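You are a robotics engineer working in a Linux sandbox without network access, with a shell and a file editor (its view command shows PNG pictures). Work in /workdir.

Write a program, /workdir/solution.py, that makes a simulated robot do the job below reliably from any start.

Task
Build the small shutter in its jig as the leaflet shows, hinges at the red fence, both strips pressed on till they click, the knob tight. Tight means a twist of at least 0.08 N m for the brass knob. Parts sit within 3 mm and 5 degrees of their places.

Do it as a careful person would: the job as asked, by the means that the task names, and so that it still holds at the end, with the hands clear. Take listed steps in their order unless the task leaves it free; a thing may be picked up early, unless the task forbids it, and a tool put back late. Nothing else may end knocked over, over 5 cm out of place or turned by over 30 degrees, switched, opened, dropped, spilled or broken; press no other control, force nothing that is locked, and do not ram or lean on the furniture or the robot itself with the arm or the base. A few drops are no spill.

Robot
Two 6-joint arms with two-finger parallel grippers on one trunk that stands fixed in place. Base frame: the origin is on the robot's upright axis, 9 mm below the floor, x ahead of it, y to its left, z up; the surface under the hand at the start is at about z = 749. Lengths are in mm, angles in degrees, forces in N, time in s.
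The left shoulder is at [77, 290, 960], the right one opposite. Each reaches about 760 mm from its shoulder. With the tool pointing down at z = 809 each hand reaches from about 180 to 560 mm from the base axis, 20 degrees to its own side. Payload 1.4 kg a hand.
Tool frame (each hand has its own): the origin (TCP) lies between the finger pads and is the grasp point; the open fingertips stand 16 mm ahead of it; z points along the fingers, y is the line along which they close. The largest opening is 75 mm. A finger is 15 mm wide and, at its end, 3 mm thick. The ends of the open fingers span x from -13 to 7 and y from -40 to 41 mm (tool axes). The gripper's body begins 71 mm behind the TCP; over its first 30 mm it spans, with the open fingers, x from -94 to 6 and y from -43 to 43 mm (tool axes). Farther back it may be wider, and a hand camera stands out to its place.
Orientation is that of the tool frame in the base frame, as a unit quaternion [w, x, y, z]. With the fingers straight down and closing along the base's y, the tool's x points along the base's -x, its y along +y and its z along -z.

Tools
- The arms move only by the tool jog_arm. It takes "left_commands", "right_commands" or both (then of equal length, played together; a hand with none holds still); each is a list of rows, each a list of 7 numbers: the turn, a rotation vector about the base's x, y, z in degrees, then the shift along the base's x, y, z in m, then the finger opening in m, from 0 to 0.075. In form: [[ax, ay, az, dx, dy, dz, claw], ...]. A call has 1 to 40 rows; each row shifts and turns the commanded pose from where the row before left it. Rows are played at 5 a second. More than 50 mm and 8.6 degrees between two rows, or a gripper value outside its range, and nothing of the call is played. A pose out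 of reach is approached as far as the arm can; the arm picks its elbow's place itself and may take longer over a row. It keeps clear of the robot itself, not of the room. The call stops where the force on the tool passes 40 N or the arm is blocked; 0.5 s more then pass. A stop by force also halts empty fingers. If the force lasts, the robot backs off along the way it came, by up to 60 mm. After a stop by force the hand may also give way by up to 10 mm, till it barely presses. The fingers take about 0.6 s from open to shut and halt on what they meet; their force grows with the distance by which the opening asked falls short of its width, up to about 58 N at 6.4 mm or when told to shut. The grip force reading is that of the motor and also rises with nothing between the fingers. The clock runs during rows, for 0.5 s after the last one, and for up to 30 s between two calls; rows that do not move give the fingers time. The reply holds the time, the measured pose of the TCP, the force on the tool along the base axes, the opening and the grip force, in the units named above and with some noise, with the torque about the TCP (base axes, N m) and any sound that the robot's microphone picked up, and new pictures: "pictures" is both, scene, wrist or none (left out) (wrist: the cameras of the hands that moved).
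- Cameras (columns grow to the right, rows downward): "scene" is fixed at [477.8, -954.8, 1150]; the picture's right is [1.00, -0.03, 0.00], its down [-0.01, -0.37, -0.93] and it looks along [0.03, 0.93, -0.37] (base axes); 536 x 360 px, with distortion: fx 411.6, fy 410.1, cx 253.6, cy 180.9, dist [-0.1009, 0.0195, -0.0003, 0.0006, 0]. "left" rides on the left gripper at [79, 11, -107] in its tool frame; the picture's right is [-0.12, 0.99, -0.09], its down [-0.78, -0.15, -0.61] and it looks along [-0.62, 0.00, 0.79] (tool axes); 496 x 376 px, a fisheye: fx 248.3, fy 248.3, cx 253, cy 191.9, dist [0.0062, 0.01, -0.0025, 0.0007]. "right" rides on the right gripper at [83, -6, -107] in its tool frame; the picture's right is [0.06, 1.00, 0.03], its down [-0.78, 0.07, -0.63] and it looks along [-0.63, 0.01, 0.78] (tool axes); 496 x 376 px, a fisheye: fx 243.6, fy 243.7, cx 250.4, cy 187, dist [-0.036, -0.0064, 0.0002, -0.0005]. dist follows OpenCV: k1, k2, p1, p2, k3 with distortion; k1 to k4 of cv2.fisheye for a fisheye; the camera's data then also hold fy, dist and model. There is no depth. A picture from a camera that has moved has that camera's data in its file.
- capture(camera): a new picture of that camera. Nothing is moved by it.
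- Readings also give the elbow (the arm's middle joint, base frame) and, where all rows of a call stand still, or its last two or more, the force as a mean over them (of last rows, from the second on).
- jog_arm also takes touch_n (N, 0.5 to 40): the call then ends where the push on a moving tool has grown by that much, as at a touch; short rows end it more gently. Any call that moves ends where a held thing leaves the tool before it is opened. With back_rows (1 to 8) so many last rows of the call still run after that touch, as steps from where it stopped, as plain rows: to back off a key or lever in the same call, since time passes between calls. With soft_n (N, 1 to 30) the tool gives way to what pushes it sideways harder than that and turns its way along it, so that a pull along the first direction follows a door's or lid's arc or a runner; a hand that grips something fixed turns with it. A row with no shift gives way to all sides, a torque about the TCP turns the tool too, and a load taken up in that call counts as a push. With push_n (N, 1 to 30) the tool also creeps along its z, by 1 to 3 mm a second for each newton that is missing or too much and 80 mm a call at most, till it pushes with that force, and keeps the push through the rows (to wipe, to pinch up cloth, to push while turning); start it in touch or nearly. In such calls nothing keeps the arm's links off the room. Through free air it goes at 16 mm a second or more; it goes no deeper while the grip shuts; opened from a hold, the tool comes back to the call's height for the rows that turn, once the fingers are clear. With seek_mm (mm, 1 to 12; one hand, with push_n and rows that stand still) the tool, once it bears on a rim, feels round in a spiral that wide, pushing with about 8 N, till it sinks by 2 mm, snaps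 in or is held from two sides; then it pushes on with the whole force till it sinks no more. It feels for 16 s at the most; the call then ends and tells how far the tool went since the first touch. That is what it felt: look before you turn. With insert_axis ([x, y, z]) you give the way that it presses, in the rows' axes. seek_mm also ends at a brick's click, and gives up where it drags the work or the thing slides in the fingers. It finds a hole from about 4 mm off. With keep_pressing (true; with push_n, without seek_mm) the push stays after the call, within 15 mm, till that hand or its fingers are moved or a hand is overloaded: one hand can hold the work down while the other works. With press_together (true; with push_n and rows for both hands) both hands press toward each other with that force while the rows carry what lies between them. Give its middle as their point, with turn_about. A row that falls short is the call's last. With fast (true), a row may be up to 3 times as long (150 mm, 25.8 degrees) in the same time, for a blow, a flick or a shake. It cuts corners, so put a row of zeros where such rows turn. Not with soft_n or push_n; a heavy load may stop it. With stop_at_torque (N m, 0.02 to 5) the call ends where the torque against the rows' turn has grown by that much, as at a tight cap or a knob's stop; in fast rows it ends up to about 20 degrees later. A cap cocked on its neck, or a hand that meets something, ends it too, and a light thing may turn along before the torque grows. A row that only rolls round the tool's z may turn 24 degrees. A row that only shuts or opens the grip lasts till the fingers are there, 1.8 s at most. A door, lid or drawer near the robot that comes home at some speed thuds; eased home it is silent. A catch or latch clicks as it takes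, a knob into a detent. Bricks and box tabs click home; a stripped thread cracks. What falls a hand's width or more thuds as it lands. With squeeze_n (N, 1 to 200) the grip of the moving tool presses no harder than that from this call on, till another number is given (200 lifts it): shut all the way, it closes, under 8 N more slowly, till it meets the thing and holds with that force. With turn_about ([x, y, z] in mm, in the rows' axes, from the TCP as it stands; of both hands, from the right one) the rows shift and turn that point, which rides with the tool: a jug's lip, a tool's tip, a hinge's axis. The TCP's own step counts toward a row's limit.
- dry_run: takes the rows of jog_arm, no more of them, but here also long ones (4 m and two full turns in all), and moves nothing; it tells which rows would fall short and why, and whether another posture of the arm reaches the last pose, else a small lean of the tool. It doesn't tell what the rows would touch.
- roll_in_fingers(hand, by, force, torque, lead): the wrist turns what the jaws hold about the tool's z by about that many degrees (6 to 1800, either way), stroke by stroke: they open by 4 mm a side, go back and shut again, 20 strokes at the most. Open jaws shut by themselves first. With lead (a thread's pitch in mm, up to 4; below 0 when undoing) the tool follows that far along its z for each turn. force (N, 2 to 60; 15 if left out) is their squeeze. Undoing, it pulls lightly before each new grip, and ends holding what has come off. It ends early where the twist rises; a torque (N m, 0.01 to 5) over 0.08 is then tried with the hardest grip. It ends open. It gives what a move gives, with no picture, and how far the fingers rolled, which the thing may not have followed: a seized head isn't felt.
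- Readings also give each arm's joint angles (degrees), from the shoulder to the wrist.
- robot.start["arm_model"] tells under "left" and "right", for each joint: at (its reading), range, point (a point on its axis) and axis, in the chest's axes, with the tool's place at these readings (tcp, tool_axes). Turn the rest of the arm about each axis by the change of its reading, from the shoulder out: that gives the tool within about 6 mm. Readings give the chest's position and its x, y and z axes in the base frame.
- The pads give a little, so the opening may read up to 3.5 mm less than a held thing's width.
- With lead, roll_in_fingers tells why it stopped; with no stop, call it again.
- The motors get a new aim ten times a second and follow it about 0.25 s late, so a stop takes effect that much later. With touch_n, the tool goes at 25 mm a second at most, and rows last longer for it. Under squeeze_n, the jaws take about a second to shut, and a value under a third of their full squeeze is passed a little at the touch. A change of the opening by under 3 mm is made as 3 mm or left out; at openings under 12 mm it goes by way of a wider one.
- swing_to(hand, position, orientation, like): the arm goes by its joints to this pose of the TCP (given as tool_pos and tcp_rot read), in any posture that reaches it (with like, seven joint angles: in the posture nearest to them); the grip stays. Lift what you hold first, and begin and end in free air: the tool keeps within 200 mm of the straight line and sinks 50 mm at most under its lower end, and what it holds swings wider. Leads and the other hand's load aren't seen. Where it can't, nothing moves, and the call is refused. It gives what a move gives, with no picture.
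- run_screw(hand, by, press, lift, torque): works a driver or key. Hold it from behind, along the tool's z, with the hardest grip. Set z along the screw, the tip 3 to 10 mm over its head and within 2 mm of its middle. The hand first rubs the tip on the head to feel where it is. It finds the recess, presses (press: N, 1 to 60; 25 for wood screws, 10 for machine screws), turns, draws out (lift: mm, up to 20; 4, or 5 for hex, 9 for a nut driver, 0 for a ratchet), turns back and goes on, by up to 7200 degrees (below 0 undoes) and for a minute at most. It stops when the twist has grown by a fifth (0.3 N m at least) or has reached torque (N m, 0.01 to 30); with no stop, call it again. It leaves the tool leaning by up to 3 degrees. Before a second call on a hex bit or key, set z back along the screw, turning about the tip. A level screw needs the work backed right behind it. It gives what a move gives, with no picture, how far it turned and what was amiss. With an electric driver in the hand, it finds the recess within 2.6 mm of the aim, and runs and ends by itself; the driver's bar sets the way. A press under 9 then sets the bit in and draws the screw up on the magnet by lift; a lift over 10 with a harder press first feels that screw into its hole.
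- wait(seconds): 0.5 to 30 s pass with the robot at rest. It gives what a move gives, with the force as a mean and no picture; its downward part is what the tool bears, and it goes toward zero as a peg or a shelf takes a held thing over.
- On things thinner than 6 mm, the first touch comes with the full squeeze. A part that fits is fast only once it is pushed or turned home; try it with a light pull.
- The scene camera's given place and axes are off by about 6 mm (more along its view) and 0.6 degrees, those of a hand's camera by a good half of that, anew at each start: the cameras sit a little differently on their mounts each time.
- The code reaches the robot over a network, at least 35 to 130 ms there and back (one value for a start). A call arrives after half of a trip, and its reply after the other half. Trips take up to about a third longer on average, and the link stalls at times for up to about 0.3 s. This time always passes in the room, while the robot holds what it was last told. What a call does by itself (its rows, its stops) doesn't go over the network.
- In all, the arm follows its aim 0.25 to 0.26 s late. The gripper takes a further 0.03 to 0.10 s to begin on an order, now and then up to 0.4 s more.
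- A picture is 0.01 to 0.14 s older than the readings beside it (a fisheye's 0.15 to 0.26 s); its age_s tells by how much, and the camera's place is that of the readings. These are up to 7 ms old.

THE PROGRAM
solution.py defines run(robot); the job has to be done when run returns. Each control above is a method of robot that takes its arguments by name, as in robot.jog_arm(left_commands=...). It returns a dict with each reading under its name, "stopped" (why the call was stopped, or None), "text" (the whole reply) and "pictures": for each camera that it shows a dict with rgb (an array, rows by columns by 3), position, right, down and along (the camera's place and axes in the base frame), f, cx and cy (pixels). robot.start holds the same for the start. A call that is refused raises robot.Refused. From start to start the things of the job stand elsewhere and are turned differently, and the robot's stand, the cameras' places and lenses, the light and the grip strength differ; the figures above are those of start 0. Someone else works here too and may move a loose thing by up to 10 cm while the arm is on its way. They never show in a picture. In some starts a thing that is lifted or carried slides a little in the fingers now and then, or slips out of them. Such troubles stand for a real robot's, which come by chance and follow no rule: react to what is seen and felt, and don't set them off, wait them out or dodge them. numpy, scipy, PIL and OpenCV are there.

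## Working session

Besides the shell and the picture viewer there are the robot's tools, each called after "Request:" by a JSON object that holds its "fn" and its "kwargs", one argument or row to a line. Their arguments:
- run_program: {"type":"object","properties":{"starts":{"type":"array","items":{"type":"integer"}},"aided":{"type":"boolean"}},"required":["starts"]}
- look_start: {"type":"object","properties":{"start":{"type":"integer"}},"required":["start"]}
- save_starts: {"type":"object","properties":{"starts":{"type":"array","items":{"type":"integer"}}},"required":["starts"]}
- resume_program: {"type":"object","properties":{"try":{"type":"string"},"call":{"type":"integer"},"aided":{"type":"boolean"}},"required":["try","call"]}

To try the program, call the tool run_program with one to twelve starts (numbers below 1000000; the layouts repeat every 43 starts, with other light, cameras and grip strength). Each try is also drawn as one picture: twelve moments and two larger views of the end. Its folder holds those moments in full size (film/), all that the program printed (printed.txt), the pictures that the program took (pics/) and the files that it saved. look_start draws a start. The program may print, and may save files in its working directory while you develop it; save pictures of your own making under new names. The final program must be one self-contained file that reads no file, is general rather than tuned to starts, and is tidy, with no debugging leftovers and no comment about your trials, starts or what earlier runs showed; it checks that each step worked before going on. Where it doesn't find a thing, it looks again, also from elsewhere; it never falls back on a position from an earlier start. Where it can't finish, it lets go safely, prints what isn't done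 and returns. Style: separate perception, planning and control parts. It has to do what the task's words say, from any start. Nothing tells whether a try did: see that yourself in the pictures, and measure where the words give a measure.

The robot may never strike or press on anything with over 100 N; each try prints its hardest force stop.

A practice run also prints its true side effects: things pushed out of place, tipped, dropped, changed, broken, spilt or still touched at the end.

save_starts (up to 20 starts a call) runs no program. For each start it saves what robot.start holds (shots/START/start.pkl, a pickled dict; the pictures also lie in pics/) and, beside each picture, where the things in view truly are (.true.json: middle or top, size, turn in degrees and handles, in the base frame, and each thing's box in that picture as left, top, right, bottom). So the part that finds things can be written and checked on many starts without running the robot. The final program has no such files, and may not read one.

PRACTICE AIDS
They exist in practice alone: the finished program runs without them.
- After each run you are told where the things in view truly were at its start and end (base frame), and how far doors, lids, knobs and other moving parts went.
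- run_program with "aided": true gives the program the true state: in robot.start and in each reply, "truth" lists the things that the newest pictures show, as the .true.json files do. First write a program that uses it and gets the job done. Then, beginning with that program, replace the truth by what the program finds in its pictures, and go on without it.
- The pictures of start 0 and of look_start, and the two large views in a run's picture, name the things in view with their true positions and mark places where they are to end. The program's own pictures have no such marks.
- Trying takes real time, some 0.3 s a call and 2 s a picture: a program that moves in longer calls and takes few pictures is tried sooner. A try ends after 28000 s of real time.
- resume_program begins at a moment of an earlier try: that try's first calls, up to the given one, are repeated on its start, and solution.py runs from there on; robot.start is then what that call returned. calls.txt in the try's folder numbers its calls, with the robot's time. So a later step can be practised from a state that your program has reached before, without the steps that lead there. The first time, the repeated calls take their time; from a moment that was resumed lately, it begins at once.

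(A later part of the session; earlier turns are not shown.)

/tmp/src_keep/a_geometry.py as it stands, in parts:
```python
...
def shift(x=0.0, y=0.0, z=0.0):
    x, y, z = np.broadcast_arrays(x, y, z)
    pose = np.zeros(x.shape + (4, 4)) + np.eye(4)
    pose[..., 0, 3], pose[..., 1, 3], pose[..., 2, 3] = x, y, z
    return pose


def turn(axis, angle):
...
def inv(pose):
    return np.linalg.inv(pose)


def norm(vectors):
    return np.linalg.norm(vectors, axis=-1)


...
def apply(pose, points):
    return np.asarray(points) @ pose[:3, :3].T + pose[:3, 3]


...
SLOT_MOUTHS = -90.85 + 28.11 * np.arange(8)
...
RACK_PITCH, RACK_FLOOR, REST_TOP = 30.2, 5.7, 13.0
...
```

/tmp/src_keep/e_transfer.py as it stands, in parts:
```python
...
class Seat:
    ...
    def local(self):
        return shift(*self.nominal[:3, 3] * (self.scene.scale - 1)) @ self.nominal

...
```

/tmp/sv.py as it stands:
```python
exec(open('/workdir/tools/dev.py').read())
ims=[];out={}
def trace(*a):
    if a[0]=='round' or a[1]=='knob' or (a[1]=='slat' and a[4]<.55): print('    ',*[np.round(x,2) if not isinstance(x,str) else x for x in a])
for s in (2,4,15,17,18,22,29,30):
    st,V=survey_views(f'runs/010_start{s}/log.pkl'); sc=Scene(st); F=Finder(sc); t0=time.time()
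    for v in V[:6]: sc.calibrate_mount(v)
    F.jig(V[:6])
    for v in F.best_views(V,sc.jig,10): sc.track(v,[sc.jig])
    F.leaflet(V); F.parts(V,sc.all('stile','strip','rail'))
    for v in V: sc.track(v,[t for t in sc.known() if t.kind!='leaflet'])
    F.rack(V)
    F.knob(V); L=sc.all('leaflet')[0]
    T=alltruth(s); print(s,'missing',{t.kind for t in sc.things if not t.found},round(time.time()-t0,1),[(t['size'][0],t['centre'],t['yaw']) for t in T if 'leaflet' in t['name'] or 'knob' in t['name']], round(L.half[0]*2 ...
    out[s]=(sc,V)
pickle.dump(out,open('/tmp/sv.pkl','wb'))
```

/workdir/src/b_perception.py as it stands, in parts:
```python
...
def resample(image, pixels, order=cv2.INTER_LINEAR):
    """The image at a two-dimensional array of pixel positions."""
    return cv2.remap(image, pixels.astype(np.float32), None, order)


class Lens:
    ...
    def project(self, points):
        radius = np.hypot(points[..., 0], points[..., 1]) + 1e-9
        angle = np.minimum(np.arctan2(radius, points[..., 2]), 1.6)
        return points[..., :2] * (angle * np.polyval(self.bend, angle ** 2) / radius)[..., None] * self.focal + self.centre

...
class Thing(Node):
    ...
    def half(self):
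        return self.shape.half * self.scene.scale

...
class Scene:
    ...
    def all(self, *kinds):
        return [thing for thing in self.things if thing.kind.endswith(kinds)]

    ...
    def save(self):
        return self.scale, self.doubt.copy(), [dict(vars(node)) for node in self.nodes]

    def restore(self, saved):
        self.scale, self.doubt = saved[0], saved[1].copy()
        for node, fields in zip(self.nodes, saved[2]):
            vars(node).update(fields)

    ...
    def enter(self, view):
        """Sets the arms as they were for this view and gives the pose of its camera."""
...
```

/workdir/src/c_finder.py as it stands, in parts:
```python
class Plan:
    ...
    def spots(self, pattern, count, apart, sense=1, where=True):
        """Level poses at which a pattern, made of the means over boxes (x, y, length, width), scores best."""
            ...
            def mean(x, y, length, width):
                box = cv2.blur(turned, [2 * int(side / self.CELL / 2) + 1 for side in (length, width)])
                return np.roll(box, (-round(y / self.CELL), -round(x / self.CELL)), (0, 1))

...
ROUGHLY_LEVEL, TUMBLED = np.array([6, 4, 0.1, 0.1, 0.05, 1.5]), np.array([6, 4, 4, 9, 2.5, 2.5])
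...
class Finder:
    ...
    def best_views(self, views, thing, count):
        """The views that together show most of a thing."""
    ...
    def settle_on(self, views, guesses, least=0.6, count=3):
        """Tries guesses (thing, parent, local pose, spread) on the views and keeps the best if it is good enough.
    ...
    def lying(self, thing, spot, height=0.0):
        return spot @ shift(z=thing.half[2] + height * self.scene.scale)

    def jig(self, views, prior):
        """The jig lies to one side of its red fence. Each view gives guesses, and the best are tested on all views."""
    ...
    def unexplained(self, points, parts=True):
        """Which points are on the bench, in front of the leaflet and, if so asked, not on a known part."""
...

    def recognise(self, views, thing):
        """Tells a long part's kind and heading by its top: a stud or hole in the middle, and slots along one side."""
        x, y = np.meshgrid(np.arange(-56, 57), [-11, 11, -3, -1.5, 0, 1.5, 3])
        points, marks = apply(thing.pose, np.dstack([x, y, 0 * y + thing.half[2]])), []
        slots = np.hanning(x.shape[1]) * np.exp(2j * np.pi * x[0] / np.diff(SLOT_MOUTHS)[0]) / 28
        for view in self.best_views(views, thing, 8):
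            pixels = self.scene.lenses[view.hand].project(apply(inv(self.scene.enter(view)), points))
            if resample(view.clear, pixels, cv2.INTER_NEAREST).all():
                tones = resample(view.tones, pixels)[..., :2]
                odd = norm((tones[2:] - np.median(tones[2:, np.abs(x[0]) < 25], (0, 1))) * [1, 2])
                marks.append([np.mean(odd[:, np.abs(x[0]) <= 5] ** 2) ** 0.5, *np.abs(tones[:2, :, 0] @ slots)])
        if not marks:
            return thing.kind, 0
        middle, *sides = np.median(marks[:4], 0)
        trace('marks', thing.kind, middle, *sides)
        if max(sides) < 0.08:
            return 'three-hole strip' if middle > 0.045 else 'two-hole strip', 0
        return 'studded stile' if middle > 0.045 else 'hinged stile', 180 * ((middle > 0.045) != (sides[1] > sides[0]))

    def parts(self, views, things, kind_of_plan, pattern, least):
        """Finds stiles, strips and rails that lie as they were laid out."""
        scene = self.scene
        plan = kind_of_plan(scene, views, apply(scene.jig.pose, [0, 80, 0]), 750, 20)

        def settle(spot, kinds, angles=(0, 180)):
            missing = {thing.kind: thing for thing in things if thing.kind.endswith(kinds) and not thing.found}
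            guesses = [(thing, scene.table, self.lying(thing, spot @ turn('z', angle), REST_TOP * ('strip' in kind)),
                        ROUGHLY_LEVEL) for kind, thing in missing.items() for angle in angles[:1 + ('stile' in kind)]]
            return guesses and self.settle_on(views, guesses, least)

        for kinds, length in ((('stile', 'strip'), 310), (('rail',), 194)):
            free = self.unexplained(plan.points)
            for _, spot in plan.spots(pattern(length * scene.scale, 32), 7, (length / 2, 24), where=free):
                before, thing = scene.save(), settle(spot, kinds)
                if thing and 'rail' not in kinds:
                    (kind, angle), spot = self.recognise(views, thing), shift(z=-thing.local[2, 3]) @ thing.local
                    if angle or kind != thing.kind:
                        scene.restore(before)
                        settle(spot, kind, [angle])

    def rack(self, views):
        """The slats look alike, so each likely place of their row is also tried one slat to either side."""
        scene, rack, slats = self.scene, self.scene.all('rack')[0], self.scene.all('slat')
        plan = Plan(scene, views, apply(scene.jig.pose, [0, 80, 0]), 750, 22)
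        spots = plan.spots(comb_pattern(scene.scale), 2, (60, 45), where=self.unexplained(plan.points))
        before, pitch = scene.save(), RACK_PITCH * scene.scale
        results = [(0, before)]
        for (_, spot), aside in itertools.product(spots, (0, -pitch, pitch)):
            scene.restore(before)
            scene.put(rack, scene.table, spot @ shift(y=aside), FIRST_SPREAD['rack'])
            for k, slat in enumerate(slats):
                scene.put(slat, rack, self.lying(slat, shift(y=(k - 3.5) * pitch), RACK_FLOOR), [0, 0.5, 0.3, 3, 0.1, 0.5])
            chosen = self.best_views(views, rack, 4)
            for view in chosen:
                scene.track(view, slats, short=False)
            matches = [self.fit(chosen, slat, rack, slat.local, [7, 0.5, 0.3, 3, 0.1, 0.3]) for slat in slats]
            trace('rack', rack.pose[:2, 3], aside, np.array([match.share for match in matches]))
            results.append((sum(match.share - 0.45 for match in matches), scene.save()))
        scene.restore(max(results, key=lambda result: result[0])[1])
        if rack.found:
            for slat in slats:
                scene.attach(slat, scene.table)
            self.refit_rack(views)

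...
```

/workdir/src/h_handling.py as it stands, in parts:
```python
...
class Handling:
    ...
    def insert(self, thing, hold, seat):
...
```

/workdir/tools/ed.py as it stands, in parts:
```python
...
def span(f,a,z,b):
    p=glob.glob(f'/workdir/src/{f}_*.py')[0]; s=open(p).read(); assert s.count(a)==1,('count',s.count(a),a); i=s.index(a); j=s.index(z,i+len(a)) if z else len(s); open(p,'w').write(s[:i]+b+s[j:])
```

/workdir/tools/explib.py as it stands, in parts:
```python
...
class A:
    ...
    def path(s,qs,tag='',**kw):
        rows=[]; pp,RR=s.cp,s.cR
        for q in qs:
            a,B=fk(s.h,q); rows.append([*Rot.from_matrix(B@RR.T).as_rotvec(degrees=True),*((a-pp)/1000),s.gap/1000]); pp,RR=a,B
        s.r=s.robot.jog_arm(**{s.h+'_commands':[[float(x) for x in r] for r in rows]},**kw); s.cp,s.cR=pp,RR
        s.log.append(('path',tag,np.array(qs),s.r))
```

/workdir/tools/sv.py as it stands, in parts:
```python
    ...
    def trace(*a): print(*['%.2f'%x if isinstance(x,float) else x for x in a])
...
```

```bash
cd /workdir && cat > /tmp/e.py <<'E'
import sys; sys.path.insert(0,'tools'); from ed import *
span('c',"    def recognise(self","    def rack(self",'''    def recognise(self, views, thing):
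        """Tells a long part's kind and heading by its top: a stud or hole in the middle, and slots along one side."""
        x, y = np.meshgrid(np.arange(-56, 57), [-11, 11, -3, -1.5, 0, 1.5, 3])
        points, marks = apply(thing.pose, np.dstack([x, y, 0 * y + thing.half[2]])), []
        slots = np.hanning(x.shape[1]) * np.exp(2j * np.pi * x[0] / np.diff(SLOT_MOUTHS)[0]) / 28
        for view in self.best_views(views, thing, 8):
            camera = self.scene.enter(view)
            eye, pixels = (inv(thing.pose) @ camera)[:3, 3], self.scene.lenses[view.hand].project(apply(inv(camera), points))
            if eye[2] > 0.5 * norm(eye) and resample(view.clear, pixels, cv2.INTER_NEAREST).all():
                tones = resample(view.tones, pixels)[..., :2]
                odd = norm((tones[2:] - np.median(tones[2:, np.abs(x[0]) < 25], (0, 1))) * [1, 2])
                marks.append([np.mean(odd[:, np.abs(x[0]) <= 5] ** 2) ** 0.5, *np.abs(tones[:2, :, 0] @ slots)])
        if not marks:
            return 'not seen well enough', 0
        middle, *sides = np.median(marks[:4], 0)
        trace('marks', thing.kind, middle, *sides, len(marks))
        if max(sides) < 0.06:
            return 'three-hole strip' if middle > 0.045 else 'two-hole strip', 0
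        return 'studded stile' if middle > 0.04 else 'hinged stile', 180 * ((middle > 0.04) != (sides[1] > sides[0]))

    def parts(self, views, things, kind_of_plan, pattern, least):
        """Finds stiles and strips that lie as they were laid out, and then the rails, which look like pieces of them."""
        scene = self.scene
        plan = kind_of_plan(scene, views, apply(scene.jig.pose, [0, 80, 0]), 750, 20)

        def missing(kinds):
            return {thing.kind: thing for thing in things if thing.kind.endswith(kinds) and not thing.found}

        def settle(spot, kinds, angles=(0, 180)):
            guesses = [(thing, scene.table, self.lying(thing, spot @ turn('z', angle), REST_TOP * ('strip' in kind)),
                        ROUGHLY_LEVEL) for kind, thing in missing(kinds).items() for angle in angles[:1 + ('stile' in kind)]]
            return guesses and self.settle_on(views, guesses, least)

        for kinds, length in ((('stile', 'strip'), 310), (('rail',), 194)):
            free = self.unexplained(plan.points)
            for _, spot in plan.spots(pattern(length * scene.scale, 32), 7, (length / 2, 24), where=free):
                before, thing = scene.save(), settle(spot, kinds)
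                if thing and 'rail' not in kinds:
                    (kind, angle), spot = self.recognise(views, thing), shift(z=-thing.local[2, 3]) @ thing.local
                    if angle or kind != thing.kind:
                        scene.restore(before)
                        settle(spot, kind, [angle])
            if missing(kinds):
                return

''')
E
python3 /tmp/e.py; (T=1 timeout 550 python3 tools/sv.py 041_start41 036_start14 > /tmp/a 2>&1 &  T=1 timeout 550 python3 tools/sv.py 037_start13 036_start2 041_start43 038_start28 > /tmp/b 2>&1; wait); cat /tmp/a /tmp/b | grep "marks\|survey\|^start\|Error\|Trouble" | cut -c1-200
```

```text
marks three-hole strip 0.21 0.00 0.01 1
marks two-hole strip 0.01 0.00 0.00 2
marks hinged stile 0.01 0.40 0.00 2
marks studded stile 0.13 0.03 0.33 1
!survey 16 set()
start41 16 26s err 14.4/19.4 dz -2.5 scale +0.002+-0.002 hin 90 stu 76 cro 93 two 89 thr 88 sla 86 kno 90 jig 77 [('cross rail', array([617., 160., 753.])), ('three-hole strip', array([ 485., -525.,  
marks two-hole strip 0.01 0.00 0.01 4
marks three-hole strip 0.47 0.00 0.00 4
marks studded stile 0.18 0.01 0.25 5
marks hinged stile 0.01 0.32 0.00 6
!survey 16 set()
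start14 16 34s err 0.9/1.7 dz 2.7 scale +0.001+-0.001 hin 85 stu 84 cro 85 two 91 thr 95 sla 76 kno 92 jig 83 [] []
marks two-hole strip 0.01 0.01 0.01 4
marks three-hole strip 0.16 0.00 0.00 3
marks hinged stile 0.01 0.28 0.00 5
marks studded stile 0.08 0.04 0.16 5
!survey 16 set()
start13 16 27s err 1.2/4.1 dz 0.2 scale -0.001+-0.001 hin 84 stu 74 cro 89 two 87 thr 89 sla 61 kno 80 jig 81 [] []
marks three-hole strip 0.20 0.01 0.01 4
marks two-hole strip 0.01 0.01 0.01 4
marks hinged stile 0.01 0.40 0.00 6
marks studded stile 0.10 0.04 0.21 6
!survey 16 set()
start2 16 25s err 1.3/2.6 dz 1.2 scale -0.002+-0.001 hin 89 stu 78 cro 88 two 79 thr 83 sla 71 kno 91 jig 82 [] []
marks two-hole strip 0.00 0.00 0.01 3
marks three-hole strip 0.26 0.00 0.00 6
marks hinged stile 0.01 0.29 0.01 4
marks studded stile 0.09 0.01 0.26 6
!survey 16 set()
start43 16 25s err 1.1/2.1 dz 2.3 scale +0.002+-0.001 hin 87 stu 87 cro 85 two 95 thr 96 sla 83 kno 88 jig 83 [] []
marks three-hole strip 0.21 0.00 0.00 6
marks two-hole strip 0.00 0.00 0.00 6
marks hinged stile 0.01 0.25 0.00 6
marks studded stile 0.12 0.02 0.19 5
!survey 16 set()
start28 16 27s err 0.6/1.2 dz 1.6 scale -0.003+-0.001 hin 81 stu 80 cro 94 two 94 thr 93 sla 84 kno 84 jig 81 [] []
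```

```bash
cd /workdir && cat src/e_transfer.py
```

```text
def symmetries(kind):
    """The turns in its own frame after which a part serves as well. A strip only clicks with its upper face up."""
    if kind == 'knob':
        return turn('z', np.arange(0, 360, 15))
    turns = np.array([np.eye(4), turn('z', 180), turn('x', 180), turn('y', 180)])
    return turns[:1 if 'stile' in kind else 2 if 'strip' in kind else 4]


def rolled(half, lean):
    """How a bar of this half size moves in its own frame as it is rolled over a lower edge."""
    y, z = np.sign(lean) * (2.5 - half[1]), 2.5 - half[2]
    return shift(0, y, z) @ turn('x', lean) @ shift(0, -y, -z)


def upper_face(up):
    """The quarter turns about its length that bring a part's z nearest to a direction in its frame."""
    return turn('x', -90 * round(np.degrees(np.arctan2(up[1], up[2])) / 90))


def level_frame(pose):
    """A frame at a pose whose z points up and whose x lies under the pose's own."""
    return shift(*pose[:3, 3]) @ turn('z', np.degrees(np.arctan2(pose[1, 0], pose[0, 0])))


def end_offsets(thing, wanted, pose=None):
    """How far the two lower ends of a part are from where they would be at the wanted pose, along that pose's axes."""
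    ends = np.array([[-1, 0, -1], [1, 0, -1]]) * thing.half * [thing.kind != 'knob', 1, 1]
    return apply(inv(wanted) @ (thing.pose if pose is None else pose), ends) - ends


class Seat:
    """A part's place in the jig. The part goes in against its own z and is guided over the given depth.

    It may come in rolled about its length by one of the leans, and then falls level when it is let go.
    A slat's seat may have a relay: another slot of the same step, where one hand can leave the slat for the other.
    """
    HOVER = 7.0

    def __init__(self, scene, name, kind, pose, depth, leans=(0,)):
        self.scene, self.name, self.kind, self.depth, self.leans = scene, name, kind, depth, np.array(leans)
        self.nominal, self.thing, self.fast, self.relay = shift(z=JIG_FLOOR) @ pose, None, False, None

    @property
    def local(self):
        return shift(*self.nominal[:3, 3] * (self.scene.scale - 1)) @ self.nominal

    @property
    def pose(self):
        return self.scene.jig.pose @ self.local

    @property
    def resting(self):
        """The part's pose in the jig; the knob stands higher till it is screwed down."""
        return self.local @ shift(z=KNOB_THREAD * (self.kind == 'knob' and not self.fast))

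    @property
    def pegged(self):
        return self.kind.endswith(('rail', 'strip', 'knob'))

    @property
    def done(self):
        return bool(self.thing) and (self.fast or not self.kind.endswith(('strip', 'knob')))

    def holds(self, thing, pose):
        """Whether a part at this pose sits in the seat. A slat has play in its slots, and a strip may not be down yet."""
        allowed = (3, 3.5, 5) if self.kind == 'slat' else (2.5, 2.5, 4.2 if 'strip' in self.kind else 2.5)
        return (np.abs(end_offsets(thing, self.scene.jig.pose @ self.resting, pose)) < allowed).all()

    def way_in(self, lean):
        """The part's poses against the seat, from where it is lined up to where it is let go."""
        leaning = rolled(SHAPES[self.kind].half, lean)
        if self.kind != 'slat':
            return [shift(z=self.depth + self.HOVER) @ leaning, inv(self.local) @ self.resting @ leaning]
        last = 13 + abs(lean) / 4
        one_end_first = (3.5, 42, -5), (3.5, 29, -5), (-4.5, 28, -5), (-4.5, last + 1, -2), (0, last, 0)
        return [turn('x', SLOT_LEAN - SLAT_LEAN) @ shift(x, 0, z) @ leaning @ turn('y', pitch)
                for x, z, pitch in one_end_first]


def leaflet_steps(scene):
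    """The seats of each step of the leaflet: stiles, rails, right-hand slats, left-hand slats, strips, knob."""
    across, slat_height, sides = turn('z', 90), 16.1, np.linspace(-1, 1, 7)
    slat_xs = SLOT_MOUTHS[::-1] - (STILE_TOP - slat_height) * np.tan(np.radians(SLOT_LEAN))
    slots = [Seat(scene, 'slat %d from the right' % (k + 1), 'slat', shift(x, 0, slat_height) @ turn('y', SLAT_LEAN) @ across,
                  28, range(-28, 5, 4)) for k, x in enumerate(slat_xs)]
    for *firsts, last in (slots[:4], slots[4:]):
        for seat in firsts:
            seat.relay = copy.copy(last)
    return [
        [Seat(scene, kind, kind, shift(0, y, STILE_TOP / 2), JIG_RIM - JIG_FLOOR, 9 * sides)
         for kind, y in (('hinged stile', STILE_Y), ('studded stile', -STILE_Y))],
        [Seat(scene, side + ' cross rail', 'cross rail', shift(x, 0, LAP_TOP + 7.55) @ across, DOWEL_TOP - LAP_TOP)
         for side, x in (('right', DOWEL_X), ('left', -DOWEL_X))],
        *[[seat] for seat in slots],
        [Seat(scene, kind, kind, shift(0, y, STILE_TOP + 3.5), top - STILE_TOP, 7.5 * sides)
         for kind, y, top in (('two-hole strip', STILE_Y, DOWEL_TOP), ('three-hole strip', -STILE_Y, STUD_TOP))],
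        [Seat(scene, 'knob', 'knob', shift(0, -STILE_Y, STILE_TOP + 20), STUD_TOP - STILE_TOP - 7)],
    ]


class Grasps:
    """The ways to hold a thing: tool poses in its frame, the direction of each back from the thing, and their cost."""
    TILTS = (-30, -20, -10, 0, 10, 20, 30, 38, 44)

    def __init__(self, thing):
        (self.of_knob if thing.kind == 'knob' else self.of_bar)(thing.half)
        self.cost = (self.tilt.clip(-55, 55) / 25) ** 2 + (self.along / (0.25 if 'stile' in thing.kind else 0.6)) ** 2
        self.cost[np.abs(self.along) * thing.half[0] > 120], self.adopted = np.inf, -1

    def of_bar(self, half):
        face, heading, self.tilt, self.along = (values.ravel() for values in np.meshgrid(
            (0, 90, 180, 270), (0, 180), self.TILTS, (0, .15, -.15, .3, -.3, .5, -.5, .74, -.74, .85, -.85)))
        on_side = face % 180 > 0
        self.width, height = 2 * np.where(on_side, half[2], half[1]), 2 * np.where(on_side, half[1], half[2])
        self.depth = np.interp(height, (5, 7, 15, 28, 30), (4.3, 6.5, 11.5, 15, 16.5))
        tip = height / 2 - self.depth + 5.7 * np.abs(np.sin(np.radians(self.tilt)))
        self.pose = (turn('x', face) @ shift(self.along * half[0], 0, tip) @ turn('z', heading)
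                     @ turn('y', 180 - self.tilt) @ shift(z=-FINGERTIP))
        self.way = turn('x', face)[:, :3, 2]

    def of_knob(self, half):
        """The knob is held across its head. One that has fallen over is also taken from its side, or by its ends."""
        for_fallen = np.outer((-1, 1), (26, 36, 46, 49, 62, 76, 90, 92, 106)).ravel()
        heading, self.tilt, self.along, self.width, self.depth = (values.ravel() for values in np.meshgrid(
            np.arange(0, 360, 7.5), (*self.TILTS, 47, 50, 51, 52, *for_fallen), 0, 2 * half[0], 14.5))
        fallen, by_ends = np.isin(self.tilt, for_fallen), np.abs(self.tilt) == 90
        past = np.where(fallen, 4, np.interp(self.tilt, (50, 52), (7, 2)))
        self.pose = (shift(z=(half[2] - 5 - fallen) * ~by_ends) @ turn('z', heading) @ turn('y', 180 - self.tilt)
                     @ turn('z', 90 * by_ends) @ shift(z=past - FINGERTIP))
        self.way = np.where(fallen[:, None], -self.pose[:, :3, 2], [0, 0, 1])

    def adopt(self, grasp):
        """Replaces the grasp that is most like the given one by it, and tells its number."""
        self.adopted = (norm((self.pose - grasp).swapaxes(1, 2)) @ [30, 90, 30, 1]).argmin()
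        self.pose[self.adopted], self.cost[self.adopted] = grasp, 0
        return self.adopted


class Hold:
    """One hand's grasp of a thing at one pose, with the opening at which the fingers come and go."""

    def __init__(self, hand, pose, grasps, number, rise, which=0):
        self.hand, self.pose, self.rise, self.which = hand, pose, rise, which
        self.grasp, self.way = grasps.pose[number], grasps.way[number]
        self.width, self.depth, self.opening = grasps.width[number], grasps.depth[number], grasps.width[number] + 22

    def tool(self, pose, back=0.0):
        """The tool's pose, this far back from the grasp, if the thing has the given pose."""
        return pose @ shift(*self.way * back) @ self.grasp


def posture_cost(tool, poses):
    """Grows as the joints near their limits and the elbow comes straight."""
    joints = tool.roughly_for(poses)
    room, straight = np.fmin(joint_room(joints), body_room(poses) / 3), (58 - joints[..., 2]).clip(0)
    cost = 7 / room.clip(3.5, 25) + (straight / 13) ** 2 + 3 * (straight - 24).clip(0)
    return np.where((room > 3.5) & (straight < 30), cost, np.inf)


def cheapest(costs):
    """The index of the least of the costs, or None if all are endless."""
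    index = np.unravel_index(np.argmin(costs), np.shape(costs))
    return index if np.isfinite(np.asarray(costs)[index]) else None


class Station:
    """What it costs one hand to hold a thing at some poses by each grasp. Room is tested only when asked for."""

    def __init__(self, scene, hand, thing, grasps, poses, rise, costs, approaches=()):
        self.hand, self.thing, self.grasps, self.poses, self.rise, self.holds = hand, thing, grasps, poses, rise, {}
        self.space = Space(scene, hand, [thing], alone=True)
        ways = np.einsum('pij,nj->pni', poses[:, :3, :3], grasps.way)
        self.cost = np.where(ways[..., 2] > 0.65, costs, np.inf)
        which, number = np.nonzero(np.isfinite(self.cost))
        low, give = poses[which] @ grasps.pose[number], 1 + 5 * (number == grasps.adopted)
        passed = [low, shift(*ways[which, number].T * rise) @ low] + [on[which] @ grasps.pose[number] for on in approaches]
        palm = (low[:, 2, :3] @ np.vstack(self.space.tool.palm.corners).T).min(1, initial=0)
        tips = FINGERTIP * low[:, 2, 2] - 5.7 * np.abs(low[:, 2, 0]) - (grasps.width[number] / 2 + 4) * np.abs(low[:, 2, 1])
        self.cost[which, number] += np.where(low[:, 2, 3] + np.minimum(palm - 8, tips + give) > self.space.floor,
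                                             np.max([posture_cost(self.space.tool, tools) for tools in passed], 0), np.inf)

    def tested(self, number, which=None):
        """The hold if its room was tested before; else it is tested now, which may raise its cost."""
        which = self.cost[:, number].argmin() if which is None else which
        if (which, number) in self.holds:
            return self.holds[which, number]
        hold = self.holds[which, number] = Hold(self.hand, self.poses[which], self.grasps, number, self.rise, which)
        tool, costs = self.space.tool, {}
        joints = tool.joints_for(hold.tool(hold.pose))
        for play in (11, 7, 4):
            room = self.space.room(joints, hold.width + 2 * play, 5, floor=False)
            costs[play] = 2 / play + 2 / room if room > 1 else np.inf
            if room >= 5:
                break
        play = min(costs, key=costs.get)
        hold.opening = hold.width + 2 * play
        if self.thing.kind == 'knob' and room > -5:
            costs[play] = min(costs[play], 15 - room)
        part, palm = Body(*self.thing.body(hold.pose)), Body(tool.palm, hold.tool(hold.pose))
        fingers = [Body(*finger) for x in (-3, 3) if self.thing.kind != 'knob'
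                   for finger in tool.hand_bodies(hold.tool(hold.pose @ shift(x)), hold.width + 4)[:2]]
        clear = (palm.room(part, 6) >= 6 and all(finger.room(part, 1) > 0 for finger in fingers)
                 and min(joint_room(joints), joint_room(tool.joints_for(hold.tool(hold.pose, self.rise)))) > 0)
        self.cost[which, number] += costs[play] - 0.58 if clear else np.inf
        return None


class Transfer:
    """Plans the next move that takes a thing toward its seat.

    A move has a hold to take the thing with and one to put it with. If it doesn't end in the seat, it ends on a
    stopover, from where another grasp goes on. A move may pass the thing from hand to hand on its way.
    After misses, chance has a part in the choice, so that the same move isn't tried over and over.
    """
    RISE, DETOUR_COST, FAR_COST, OVERTURN_COST, TOPPLING_COST = 32.0, 4.0, 40.0, 60.0, 100.0
    TAKING_LEAN = {'stile': 15, 'rail': 12, 'strip': 5, 'slat': 0, 'knob': 0}

    def __init__(self, scene, thing, seat, misses=0):
        self.scene, self.thing, self.seat, self.grasps = scene, thing, seat, Grasps(thing)
        self.misses, self.whim = misses, min(misses, 4) / 2
        self.grasps.cost += scene.random.uniform(0, self.whim, len(self.grasps.cost))
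        self.takes = self.in_hand() if thing.held else self.at_rest(thing.pose)
        self.up = self.grasps.way[self.grasps.adopted] if thing.held else thing.pose[2, :3]
        alike, grasps = symmetries(thing.kind), self.grasps
        ways = [seat.way_in(lean) for lean in seat.leans]
        costs = 2 * (seat.leans / np.abs(seat.leans).max(initial=1)).repeat(len(alike))[:, None] ** 2
        costs += np.tile(alike[:, 2, 2:3] < 0, (len(ways), 1)) * self.OVERTURN_COST
        costs = costs + grasps.cost + (grasps.along / (0.25 if thing.kind == 'three-hole strip' else 0.4)) ** 2
        costs[:, (grasps.tilt != 0) & (thing.kind == 'knob')] = np.inf
        *approaches, poses = [np.vstack([seat.pose @ step @ alike for step in steps]) for steps in zip(*ways)]
        self.puts = self.stations(poses, 22, [costs] * 2, approaches)

    def stations(self, poses, rise, costs, approaches=()):
        whims = self.scene.random.uniform(0, self.whim, (len(poses), 1))
        return [Station(self.scene, hand, self.thing, self.grasps, poses, rise, cost + whims, approaches)
                for hand, cost in zip(HANDS, costs)]

    def at_rest(self, pose):
        """A lying part can be taken by fingers that lean a little; it rolls up to them as they shut."""
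        thing, face = self.thing, upper_face(pose[2])
        most = self.TAKING_LEAN[thing.kind.split()[-1]]
        shares = np.linspace(-1, 1, 7) if most else np.zeros(1)
        poses = pose @ face @ rolled(np.abs(thing.half @ face[:3, :3]), most * shares) @ inv(face)
        return self.stations(poses, self.RISE, [self.grasps.cost + 3 * shares[:, None] ** 2] * 2)

    def in_hand(self):
        thing = self.thing
        number, stations = self.grasps.adopt(inv(thing.local)), self.stations(thing.pose[None], 0, [np.inf] * 2)
        station = stations[HANDS.index(thing.parent.hand)]
        station.cost[0, number], station.holds[0, number] = 0, Hold(station.hand, thing.pose, self.grasps, number, 0)
        return stations

    def best(self, regrasp=False):
        moves = [None if regrasp else self.direct()]
        detours = [(self.hand_to_hand, self.FAR_COST), (self.by_turning_over, self.FAR_COST)]
        if self.thing.kind == 'slat':
            detours = [(self.by_relay, self.DETOUR_COST + 6)] * (not regrasp) + detours + [(self.by_stopover, self.TOPPLING_COST)]
        else:
            detours = [(self.by_stopover, self.DETOUR_COST + 3)] + detours
        for detour, too_dear in detours:
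            if all(move.cost > too_dear for move in filter(None, moves)):
                moves.append(detour())
        return min(filter(None, moves), key=lambda move: move.cost, default=None)

    def move(self, cost, take, put, passing=None, seated=True):
        return SimpleNamespace(thing=self.thing, seat=self.seat, cost=cost, take=take, put=put, passing=passing, seated=seated)

    def direct(self, takes=None):
        takes = takes or self.takes
        while True:
            costs = np.array([take.cost.min(0) + put.cost.min(0) for take, put in zip(takes, self.puts)])
            if not cheapest(costs):
                return None
            side, number = cheapest(costs)
            take, put = takes[side].tested(number), self.puts[side].tested(number)
            if take and put:
                return self.move(costs.min(), take, put)

    def by_relay(self):
        if not self.seat.relay:
            return None
        first = Transfer(self.scene, self.thing, self.seat.relay, self.misses).direct()
        second = self.direct(self.at_rest(self.seat.relay.pose))
        if first and second:
            first.cost += second.cost + self.DETOUR_COST
        return second and first

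    def stopovers(self, flat):
        """Poses in which the thing, turned by flat, would lie free on the bench among the kit, or on top of the jig."""
        scene, thing = self.scene, self.thing
        others = [other.body() for other in scene.known() if other is not thing]
        back, cell = inv(scene.jig.pose), 4.0

        def cells(points):
            return np.int32(points[..., :2] / cell + 250).clip(0, 499)

        free = np.zeros((500, 500), np.uint8)
        cv2.fillConvexPoly(free, cv2.convexHull(cells(scene.bench)), 1)
        for shape, pose in others + [(SHELF, shift())]:
            cv2.fillConvexPoly(free, cv2.convexHull(cells(apply(back @ pose, shape.points))), 0)
        x, y, heading = (values.ravel() for values in np.meshgrid(
            np.arange(-500, 501, 20), np.arange(-160, 300, 20), np.arange(0, 360, 15)))
        spots = shift(x, y, -apply(thing.body(flat)[1], thing.shape.points)[:, 2].min()) @ turn('z', heading)
        spine = (spots @ shift(np.linspace(-1, 1, 13) * (thing.half[0] - 10))[:, None])[..., :3, 3]
        room = cv2.distanceTransform(free, cv2.DIST_L2, 5).T[tuple(cells(spine).T)].min(1) * cell
        poses = spots[room > 30] @ flat
        if thing.half[0] > 130:
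            across = (np.abs(x) <= 80) & (y == 0) & (np.abs(heading % 180 - 90) <= 30)
            lengthwise = (x == 0) & (np.abs(y) <= 40) & (heading % 180 == 0)
            on_rim = shift(z=JIG_RIM * scene.scale) @ spots[across | lengthwise] @ flat
            space = Space(scene, HANDS[0], [thing, scene.jig], alone=True)
            clear = [space.room_for([Body(*thing.body(scene.jig.pose @ pose))], 12) >= 12 for pose in on_rim]
            poses = np.vstack([poses, on_rim[clear]])
        return scene.jig.pose @ np.random.default_rng(0).permutation(poses)[:600 if thing.kind == 'knob' else 1500]

    def by_stopover(self):
        """A fallen knob that can't be stood up from where it lies is first laid where it can."""
        if self.thing.kind != 'knob':
            return self.by_way_of(self.stopovers(inv(upper_face(self.up))), self.puts)
        standing = self.stopovers(shift())
        return self.by_way_of(standing, self.puts) or self.by_way_of(
            self.stopovers(turn('x', KNOB_FALLEN)), self.stations(standing[:100], self.RISE, [self.grasps.cost] * 2))

    def by_way_of(self, poses, puts):
        if not len(poses):
            return None
        downs = self.stations(poses, self.RISE, [np.where(take.cost.min(0) < np.inf, 0, np.inf) for take in self.takes])
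        ups = self.stations(poses, self.RISE + 12, [np.where(put.cost.min(0) < np.inf, 0, np.inf) for put in puts])
        unlike = (poses[:, None] - self.seat.pose @ symmetries(self.thing.kind)).swapaxes(2, 3)
        far = self.FAR_COST + (norm(unlike) ** 2 @ [5, 0, 0, 1e-4]).min(1)
        while True:
            first = np.hstack([take.cost.min(0) + down.cost for take, down in zip(self.takes, downs)])
            second = np.hstack([2 * up.cost + put.cost.min(0) for up, put in zip(ups, puts)])
            costs = first.min(1) + np.minimum(second.min(1), far)
            if not cheapest(costs):
                return None
            which = costs.argmin()
            side, number = divmod(first[which].argmin(), len(self.grasps.cost))
            holds = [self.takes[side].tested(number), downs[side].tested(number, which)]
            if cheapest(second[which]):
                side, number = divmod(second[which].argmin(), len(self.grasps.cost))
                holds += [ups[side].tested(number, which), puts[side].tested(number)]
            if all(holds):
                toppling = self.TOPPLING_COST * (self.thing.kind == 'slat')
                return self.move(costs.min() + self.DETOUR_COST + toppling, *holds[:2], seated=False)

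    def by_turning_over(self):
        """A part that is the wrong way up goes to the other hand, in a grasp that could lay it down the right way up."""
        if self.up[2] > 0.5 or self.thing.kind == 'knob':
            return None
        costs = [self.grasps.cost + self.FAR_COST / 2] * 2
        return self.hand_to_hand(self.stations(self.stopovers(shift())[:100], self.RISE, costs))

    def hand_to_hand(self, puts=None):
        grasps, meeting, puts = self.grasps, Meeting(self.scene, self.thing, self.grasps), puts or self.puts
        apart = np.abs(grasps.along[:, None] - grasps.along) * self.thing.half[0]
        palms = np.vstack([tool.palm.points for tool in self.scene.tools.values()])
        spans = grasps.pose[:, 0] @ np.insert(palms, 3, 1, 1).T
        beside = spans.min(1)[:, None] - spans.max(1) > 24
        fitting = np.where((apart > 48) & (beside | beside.T | (grasps.way @ grasps.way.T < 0.5)), self.DETOUR_COST, np.inf)
        pairs = np.array([fitting, fitting])
        for _ in range(600):
            costs = pairs + [take.cost.min(0)[:, None] + put.cost.min(0) for take, put in zip(self.takes, puts[::-1])]
            if not cheapest(costs):
                break
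            side, first, second = cheapest(costs)
            take, put = self.takes[side].tested(first), puts[1 - side].tested(second)
            if take and put:
                passing = meeting.holds((take.hand, first), (put.hand, second))
                if passing:
                    return self.move(costs.min(), take, put, passing)
                pairs[side, first, second] = np.inf
        return None


class Meeting:
    """Finds poses in the air at which both hands can hold a thing."""
    APPROACH = 45.0

    def __init__(self, scene, thing, grasps):
        self.scene, self.grasps, self.costs, random = scene, grasps, {}, np.random.default_rng(0)
        self.poses = scene.table.pose @ shift(*random.uniform((260, -130, 110), (470, 130, 260), (20000, 3)).T)
        self.poses[:, :3, :3] = Rotation.from_quat(random.normal(size=(len(self.poses), 4))).as_matrix()
        self.spaces = {hand: Space(scene, hand, [thing], alone=True) for hand in HANDS}
        self.thing = thing

    def cost(self, hand, number):
        if (hand, number) not in self.costs:
            grasps = [shift(*self.grasps.way[number] * back) @ self.grasps.pose[number] for back in (0, self.APPROACH)]
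            self.costs[hand, number] = sum(posture_cost(self.scene.tools[hand], self.poses @ grasp) for grasp in grasps)
        return self.costs[hand, number]

    def holds(self, *sides):
        """Holds for two sides, each a hand and the number of its grasp, or None."""
        tools, grasps = [self.scene.tools[hand] for hand, _ in sides], self.grasps
        hands = [[Body(*body) for body in tool.hand_bodies(grasps.pose[number], grasps.width[number] + 22)]
                 for tool, (_, number) in zip(tools, sides)]
        if any(one.room(two, 32) < 32 for one, two in itertools.product(*hands)):
            return None
        costs = sum(self.cost(*side) for side in sides) + self.poses[:, 2, 3] / 300
        for pose in self.poses[np.argsort(costs)[:min(20, np.isfinite(costs).sum())]]:
            holds = [Hold(hand, pose, self.grasps, number, self.APPROACH) for hand, number in sides]
            arms = [padded_arm(tool, tool.joints_for(hold.tool(pose)), hold.opening) for tool, hold in zip(tools, holds)]
            if (all(one.room(two, 32) >= 32 for one, two in itertools.product(*arms))
                    and all(self.spaces[hold.hand].room_for(arm + [Body(*self.thing.body(pose))], 30) >= 30
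                            for hold, arm in zip(holds, arms))):
                return holds
        return None


def plan_lift(thing, rise):
    """The moves that lift a part. One that reaches under the robot's shelf is tipped a little and drawn out first."""
    points = apply(thing.body()[1], thing.shape.points)
    under = points[(np.abs(points[:, :2]) < SHELF.high[:2] + 8).all(1)]
    if not len(under):
        return [shift(*rise)]
    frame = level_frame(thing.pose) @ turn('z', 180 * (thing.pose[0, 0] < 0)) @ shift(-thing.half[0])
    first = np.clip(SHELF.low[2] - under[:, 2].max() - 10, 0, rise[2])
    tipped = shift(z=first) @ frame @ turn('y', -6) @ inv(frame)
    out = shift(*frame[:3, 0] * (SHELF.high[0] + 16 - under[:, 0].min()) / max(frame[0, 0], 0.5)) @ tipped
    trace('!drawn out', thing.kind, first, norm((out - tipped)[:3, 3]))
    return [tipped, out, shift(z=rise[2] - first) @ out]


def plan_drag(scene, thing, hand, count=50000):
    """For a part beyond grasping: the hand's pose against the part with the fingertips hooked behind it, and a pull.

    The part swerves as it is pulled off its middle, and more so if it has to pivot about something in its way.
    If it can't be pulled, it is pushed toward the other hand.
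    """
    level = level_frame(thing.pose)
    space, part, away = Space(scene, hand, [thing], alone=True), Body(*thing.body()), level[:3, 3] - SHOULDER[hand]
    side, along, heading, tilt, roll, course, pivoting = scene.random.uniform(
        (0, -0.7, -30, 30, -100, -35, -1.3), (4, 0.7, 30, 68, 100, 35, 1.3), (count, 7)).T
    length = np.geomspace(18, 140, count)
    sides = level @ turn('z', 90 * np.floor(side))
    halves = thing.half @ np.abs(inv(thing.pose) @ sides)[:, :3, :3]
    along *= halves[:, 0] > 30
    tips = (sides @ shift(*(halves * np.c_[along, np.ones((count, 2))] + [0, 13, -8]).T))[:, :3, 3]
    tips[:, 2] = tips[:, 2].clip(space.floor + 3)
    tools = (shift(*tips.T) @ turn('z', np.degrees(np.arctan2(away[1], away[0])) + heading) @ turn('y', 180 - tilt)
             @ turn('z', roll) @ shift(-5 * np.cos(np.radians(roll)), 0, -FINGERTIP))
    pulls, levers = -length[:, None] * (sides @ turn('z', course))[:, :3, 1], tips - level[:3, 3]
    swerve = np.degrees(np.cross(levers, pulls)[:, 2] / (thing.half[0] ** 2 / 2 + norm(levers) ** 2)) * (1 + pivoting.clip(0))
    pushing = (tools[:, :3, 2] * sides[:, :3, 1]).sum(1) < -0.15

    def dragged(k, share=1.0):
        return shift(*(tips[k] + share * pulls[k]).T) @ turn('z', share * swerve[k]) @ shift(*-tips[k].T) @ thing.pose

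    def remoteness(poses):
        """A part that points at the shoulder can be grasped farther out."""
        out = (poses[..., :3, 3] - np.where(pushing[:, None], SHOULDER[OTHER[hand]], SHOULDER[hand])) * [1, 1, 0]
        return norm(out) - 100 * np.abs((unit(out) * poses[..., :3, 0]).sum(-1))

    def free(k, margin):
        *fingers, palm = [Body(*body) for body in space.tool.hand_bodies(tools[k], 0)]
        return (palm.low[2] > space.floor + 14 and palm.room(part, 8) >= 8
                and all(finger.low[2] > space.floor and finger.room(part, 0) > -5 for finger in fingers)
                and all(space.room_for([Body(*thing.body(shift(z=1) @ dragged(k, share)))], 8, floor=False)
                        >= margin * share - 1
                        and space.room(space.tool.joints_for(shift(*share * pulls[k]) @ tools[k]), 0, 6, floor=False) >= 6
                        for share in np.linspace(1, 0, 7)))

    left = remoteness(dragged(slice(None)))
    costs = sum(posture_cost(space.tool, shift(*pulls.T * share) @ shift(z=rise) @ tools)
                for share in (0, 1) for rise in (-8, 30))
    costs += left.clip(430) / 12 + tilt / 40 + (course / 30) ** 2 + (swerve / 25) ** 2 + 8 * pivoting.clip(0) ** 0.3
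    costs += pushing * (100 + (course / 6) ** 2 - length / 15)
    costs[(np.abs(course - swerve) > 40) | (left > remoteness(thing.pose) - 10)] = np.inf
    for margin, k in itertools.product((9, 1), np.argsort(costs)[:np.isfinite(costs).sum()]):
        if (margin == 1 or not pushing[k]) and free(k, margin):
            trace('drag', hand, side[k], along[k], heading[k], tilt[k], roll[k], course[k], length[k], swerve[k])
            return SimpleNamespace(thing=thing, hand=hand, touch=inv(thing.pose) @ tools[k], pull=pulls[k], cost=costs[k],
                                   outcome=inv(thing.pose) @ dragged(k))
    return None


def plan_press(scene, seat, opening):
    """A hand and its pose against a strip's seat that puts the fingertips on the middle, astride the stud."""
    heading, tilt = (values.ravel() for values in np.meshgrid(np.arange(0, 360, 10), np.arange(-20, 45, 5)))
    touches = shift(z=seat.thing.half[2]) @ turn('z', heading) @ turn('y', 180 - tilt) @ shift(z=-FINGERTIP)
    spaces = [Space(scene, hand, alone=True) for hand in HANDS]
    costs = np.array([sum(posture_cost(space.tool, seat.pose @ shift(z=rise) @ touches) for rise in (-20, 30))
                      + (tilt / 25) ** 2 for space in spaces])
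    while cheapest(costs):
        side, number = cheapest(costs)
        space = spaces[side]
        if space.room(space.tool.joints_for(seat.pose @ shift(z=20) @ touches[number]), opening) > 8:
            return space.hand, touches[number]
        costs[side, number] = np.inf
    return None


def plan_stroke(scene, seat, opening):
    """The hand that can turn the knob farthest clockwise in one go, and its poses against the seat on the way."""
    grasps = Grasps(seat.thing)
    around = shift(z=KNOB_THREAD / 2) @ turn('z', np.arange(0, -720, -7.5)) @ grasps.pose[grasps.tilt == 0][0]
    strokes = []
    for hand in HANDS:
        space, stroke = Space(scene, hand, [seat.thing], alone=True), []
        for grasp, cost in zip(around, posture_cost(space.tool, seat.pose @ around)):
            free = cost < np.inf and space.room(space.tool.joints_for(seat.pose @ grasp), opening, 5) >= 5
            stroke = stroke + [grasp] if free else []
            strokes.append((hand, stroke))
    return max(strokes, key=lambda option: len(option[1]))
```

```bash
cd /workdir && for a in 43:328:342 42:468:482 40:398:414; do IFS=: read s x y <<< $a; echo == $s; awk -F'|' -v x=$x -v y=$y '$1>=x && $1<=y' runs/041_start$s/trace.txt | cut -c1-160 | grep -v "fixed\|sight"; done; cat tools/plan.py
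```

```text
== 43
328|695 settle left 35.00 [ 1.09 -0.13  4.19] 0.01
329|697 settle left 35.00 [ 1.13 -0.6  -0.16] 0.07
331|697 lined 1.62 [-0.34 -1.56 -1.46 -0.34 -1.54 -0.77] [0.26 0.23 0.49 0.5  0.35 0.17]
332|700 settle left 32.00 [ 0.7  -0.59  0.85] 0.14
334|700 lined 1.22 [ 0.43 -1.13  0.96  0.43 -0.86  1.25] [0.24 0.2  0.47 0.42 0.32 0.15]
335|705 inserted [ 1.6  -1.09  0.8   1.6  -1.42  1.18]
335|705 inserted [ 1.6  -1.09  0.8   1.6  -1.42  1.18]
337|705 in slat 3 from the right left [ 1.3 -0.3 -0.   1.3 -0.3 -0.2]
337|705 inserted [ 1.29 -0.32 -0.02  1.29 -0.26 -0.16]
338|707 !trouble out of reach of the left arm
339|709 moves [np.float64(1.5), np.float64(9.3), np.float64(9.3), np.float64(8.8), np.float64(8.5), np.float64(8.4)]
339|709 move slat 1.48 False right right False True
342|721 !trouble the slat isn't where it should be
== 42
471|1018 felt 45.00 11.76 [-5.25  4.37 -1.57] [ 1.83 -5.02 -1.48] [-0.82 -1.97 -1.67]
472|1020 !trouble the two-hole strip didn't go in
473|1023 moves [np.float64(1.5)]
473|1023 move two-hole strip 1.52 True right right False True
478|1033 !trouble out of reach of the right arm
478|1033 moves [np.float64(1.9)]
478|1033 move two-hole strip 1.95 True right right False True
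== 40
398|801 inserted [ 0.08  0.37 -0.58  0.08  1.3   0.46]
400|801 in studded stile left [ 0.2 -0.1 -0.   0.2  0.3  0.1]
400|801 inserted [ 0.21 -0.12 -0.04  0.21  0.26  0.07]
405|806 sits studded stile [ 81.  73. 247. 210.] [ 0.2 -0.5  0.1  0.2 -0.3 -0. ]
405|806 moves [np.float64(64.1)]
405|806 move hinged stile 64.10 False right right False False
408|816 !trouble out of reach of the right arm
408|816 moves [np.float64(62.5)]
408|816 move hinged stile 62.46 False right right False False
411|823 settle right 53.00 [1.44 1.79 0.12] -0.19
413|826 settle right 53.00 [ 0.48  0.17 -1.03] -0.15
414|829 down 2.84 [-2.24 -0.4  -1.86  0.06 -0.36 -0.03]
"""plan.py layouts: runs the job's planning on stored beliefs with ideal handling"""
exec(open('/workdir/tools/dev.py').read())
class H:
    def __init__(s,sc): s.sc=sc; s.watch=SimpleNamespace(); s.log=[]
    def take(s,t,h):
        tool=s.sc.tools[h.hand]; L=[] if t.held else plan_lift(t,t.pose[:3,:3]@h.way*h.rise); tool.joints=tool.joints_for(h.tool(h.pose,h.rise)); t.parent,t.local=tool,inv(h.grasp)
        if len(L)>1:
            J=np.array([tool.joints_for(l@h.tool(h.pose)) for l in L]); sp=Space(s.sc,h.hand); s.log.append('[OUT j%s r%s]'%(joint_room(J).round(),[round(sp.room(j,h.width,floor=False)) for j in J if np.isfinite(j).all()])); tool.joints=J[-1]
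    def park(s):
        for h in HANDS:
            if not any(t.parent is s.sc.tools[h] for t in s.sc.things): s.sc.tools[h].joints=posture(h,-40,270,970)
    def pass_on(s,t,g,k):
        s.take(t,k); s.park(); s.log.append('>' if g.way@k.way>.5 else 'x>')
        if os.environ.get('V'): print('pass',[(h.hand,apply(h.grasp,[0,0,16]).round(),h.grasp[:3,2].round(2),h.grasp[0,0].round(1),s.sc.tools[h.hand].joints_for(h.tool(h.pose)).round()) for h in (g,k)])
    def set_down(s,t,h): t.parent,t.local=s.sc.table,inv(s.sc.table.pose)@h.pose; s.park(); s.log.append('_')
    def insert(s,t,h,seat):
        s.log.append('FLIP'*bool((inv(seat.pose)@h.pose)[2,2]<0)+' '); t.parent,t.local=s.sc.jig,seat.resting; seat.thing=t; s.park()
    def drag(s,t,p): t.local=t.local@p.outcome; s.log.append('DRAG%s%.0f '%(p.hand[0],norm(p.pull)))
    def press(s,seat,f): seat.fast=bool(plan_press(s.sc,seat,15)); s.log.append('NOPRESS'*(not seat.fast))
    def tighten(s,seat): seat.fast=True; s.log.append('stroke%d'%len(plan_stroke(s.sc,seat,46)[1]))
def simulate(sc):
    j=Job.__new__(Job); j.scene=sc; j.handling=h=H(sc); j.steps=leaflet_steps(sc); j.seats=sum(j.steps,[]); j.misses=j.misses_at_grasp=0; j.fallen=[]; j.presses=[]; make=j.make
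    def mk(m):
        if not m.thing.held: h.log.append('%s%.0f'%(m.thing.kind[:2],m.cost))
        make(m)
    j.make=mk
    for step in j.steps:
        for k in range(6*len(step)):
            if all(s.done for s in step): break
            try: j.advance(step)
            except Trouble as e: h.log.append('!'); j.misses+=1
        else: h.log.append(' FAILED'); break
    return ''.join(h.log)
if __name__=='__main__':
  for s in sys.argv[1:]:
    if os.path.exists(f'/workdir/data/scene_{s}.pkl'): t0=time.time(); print(s,simulate(layout(int(s))),'%.0fs'%(time.time()-t0),flush=True)
```

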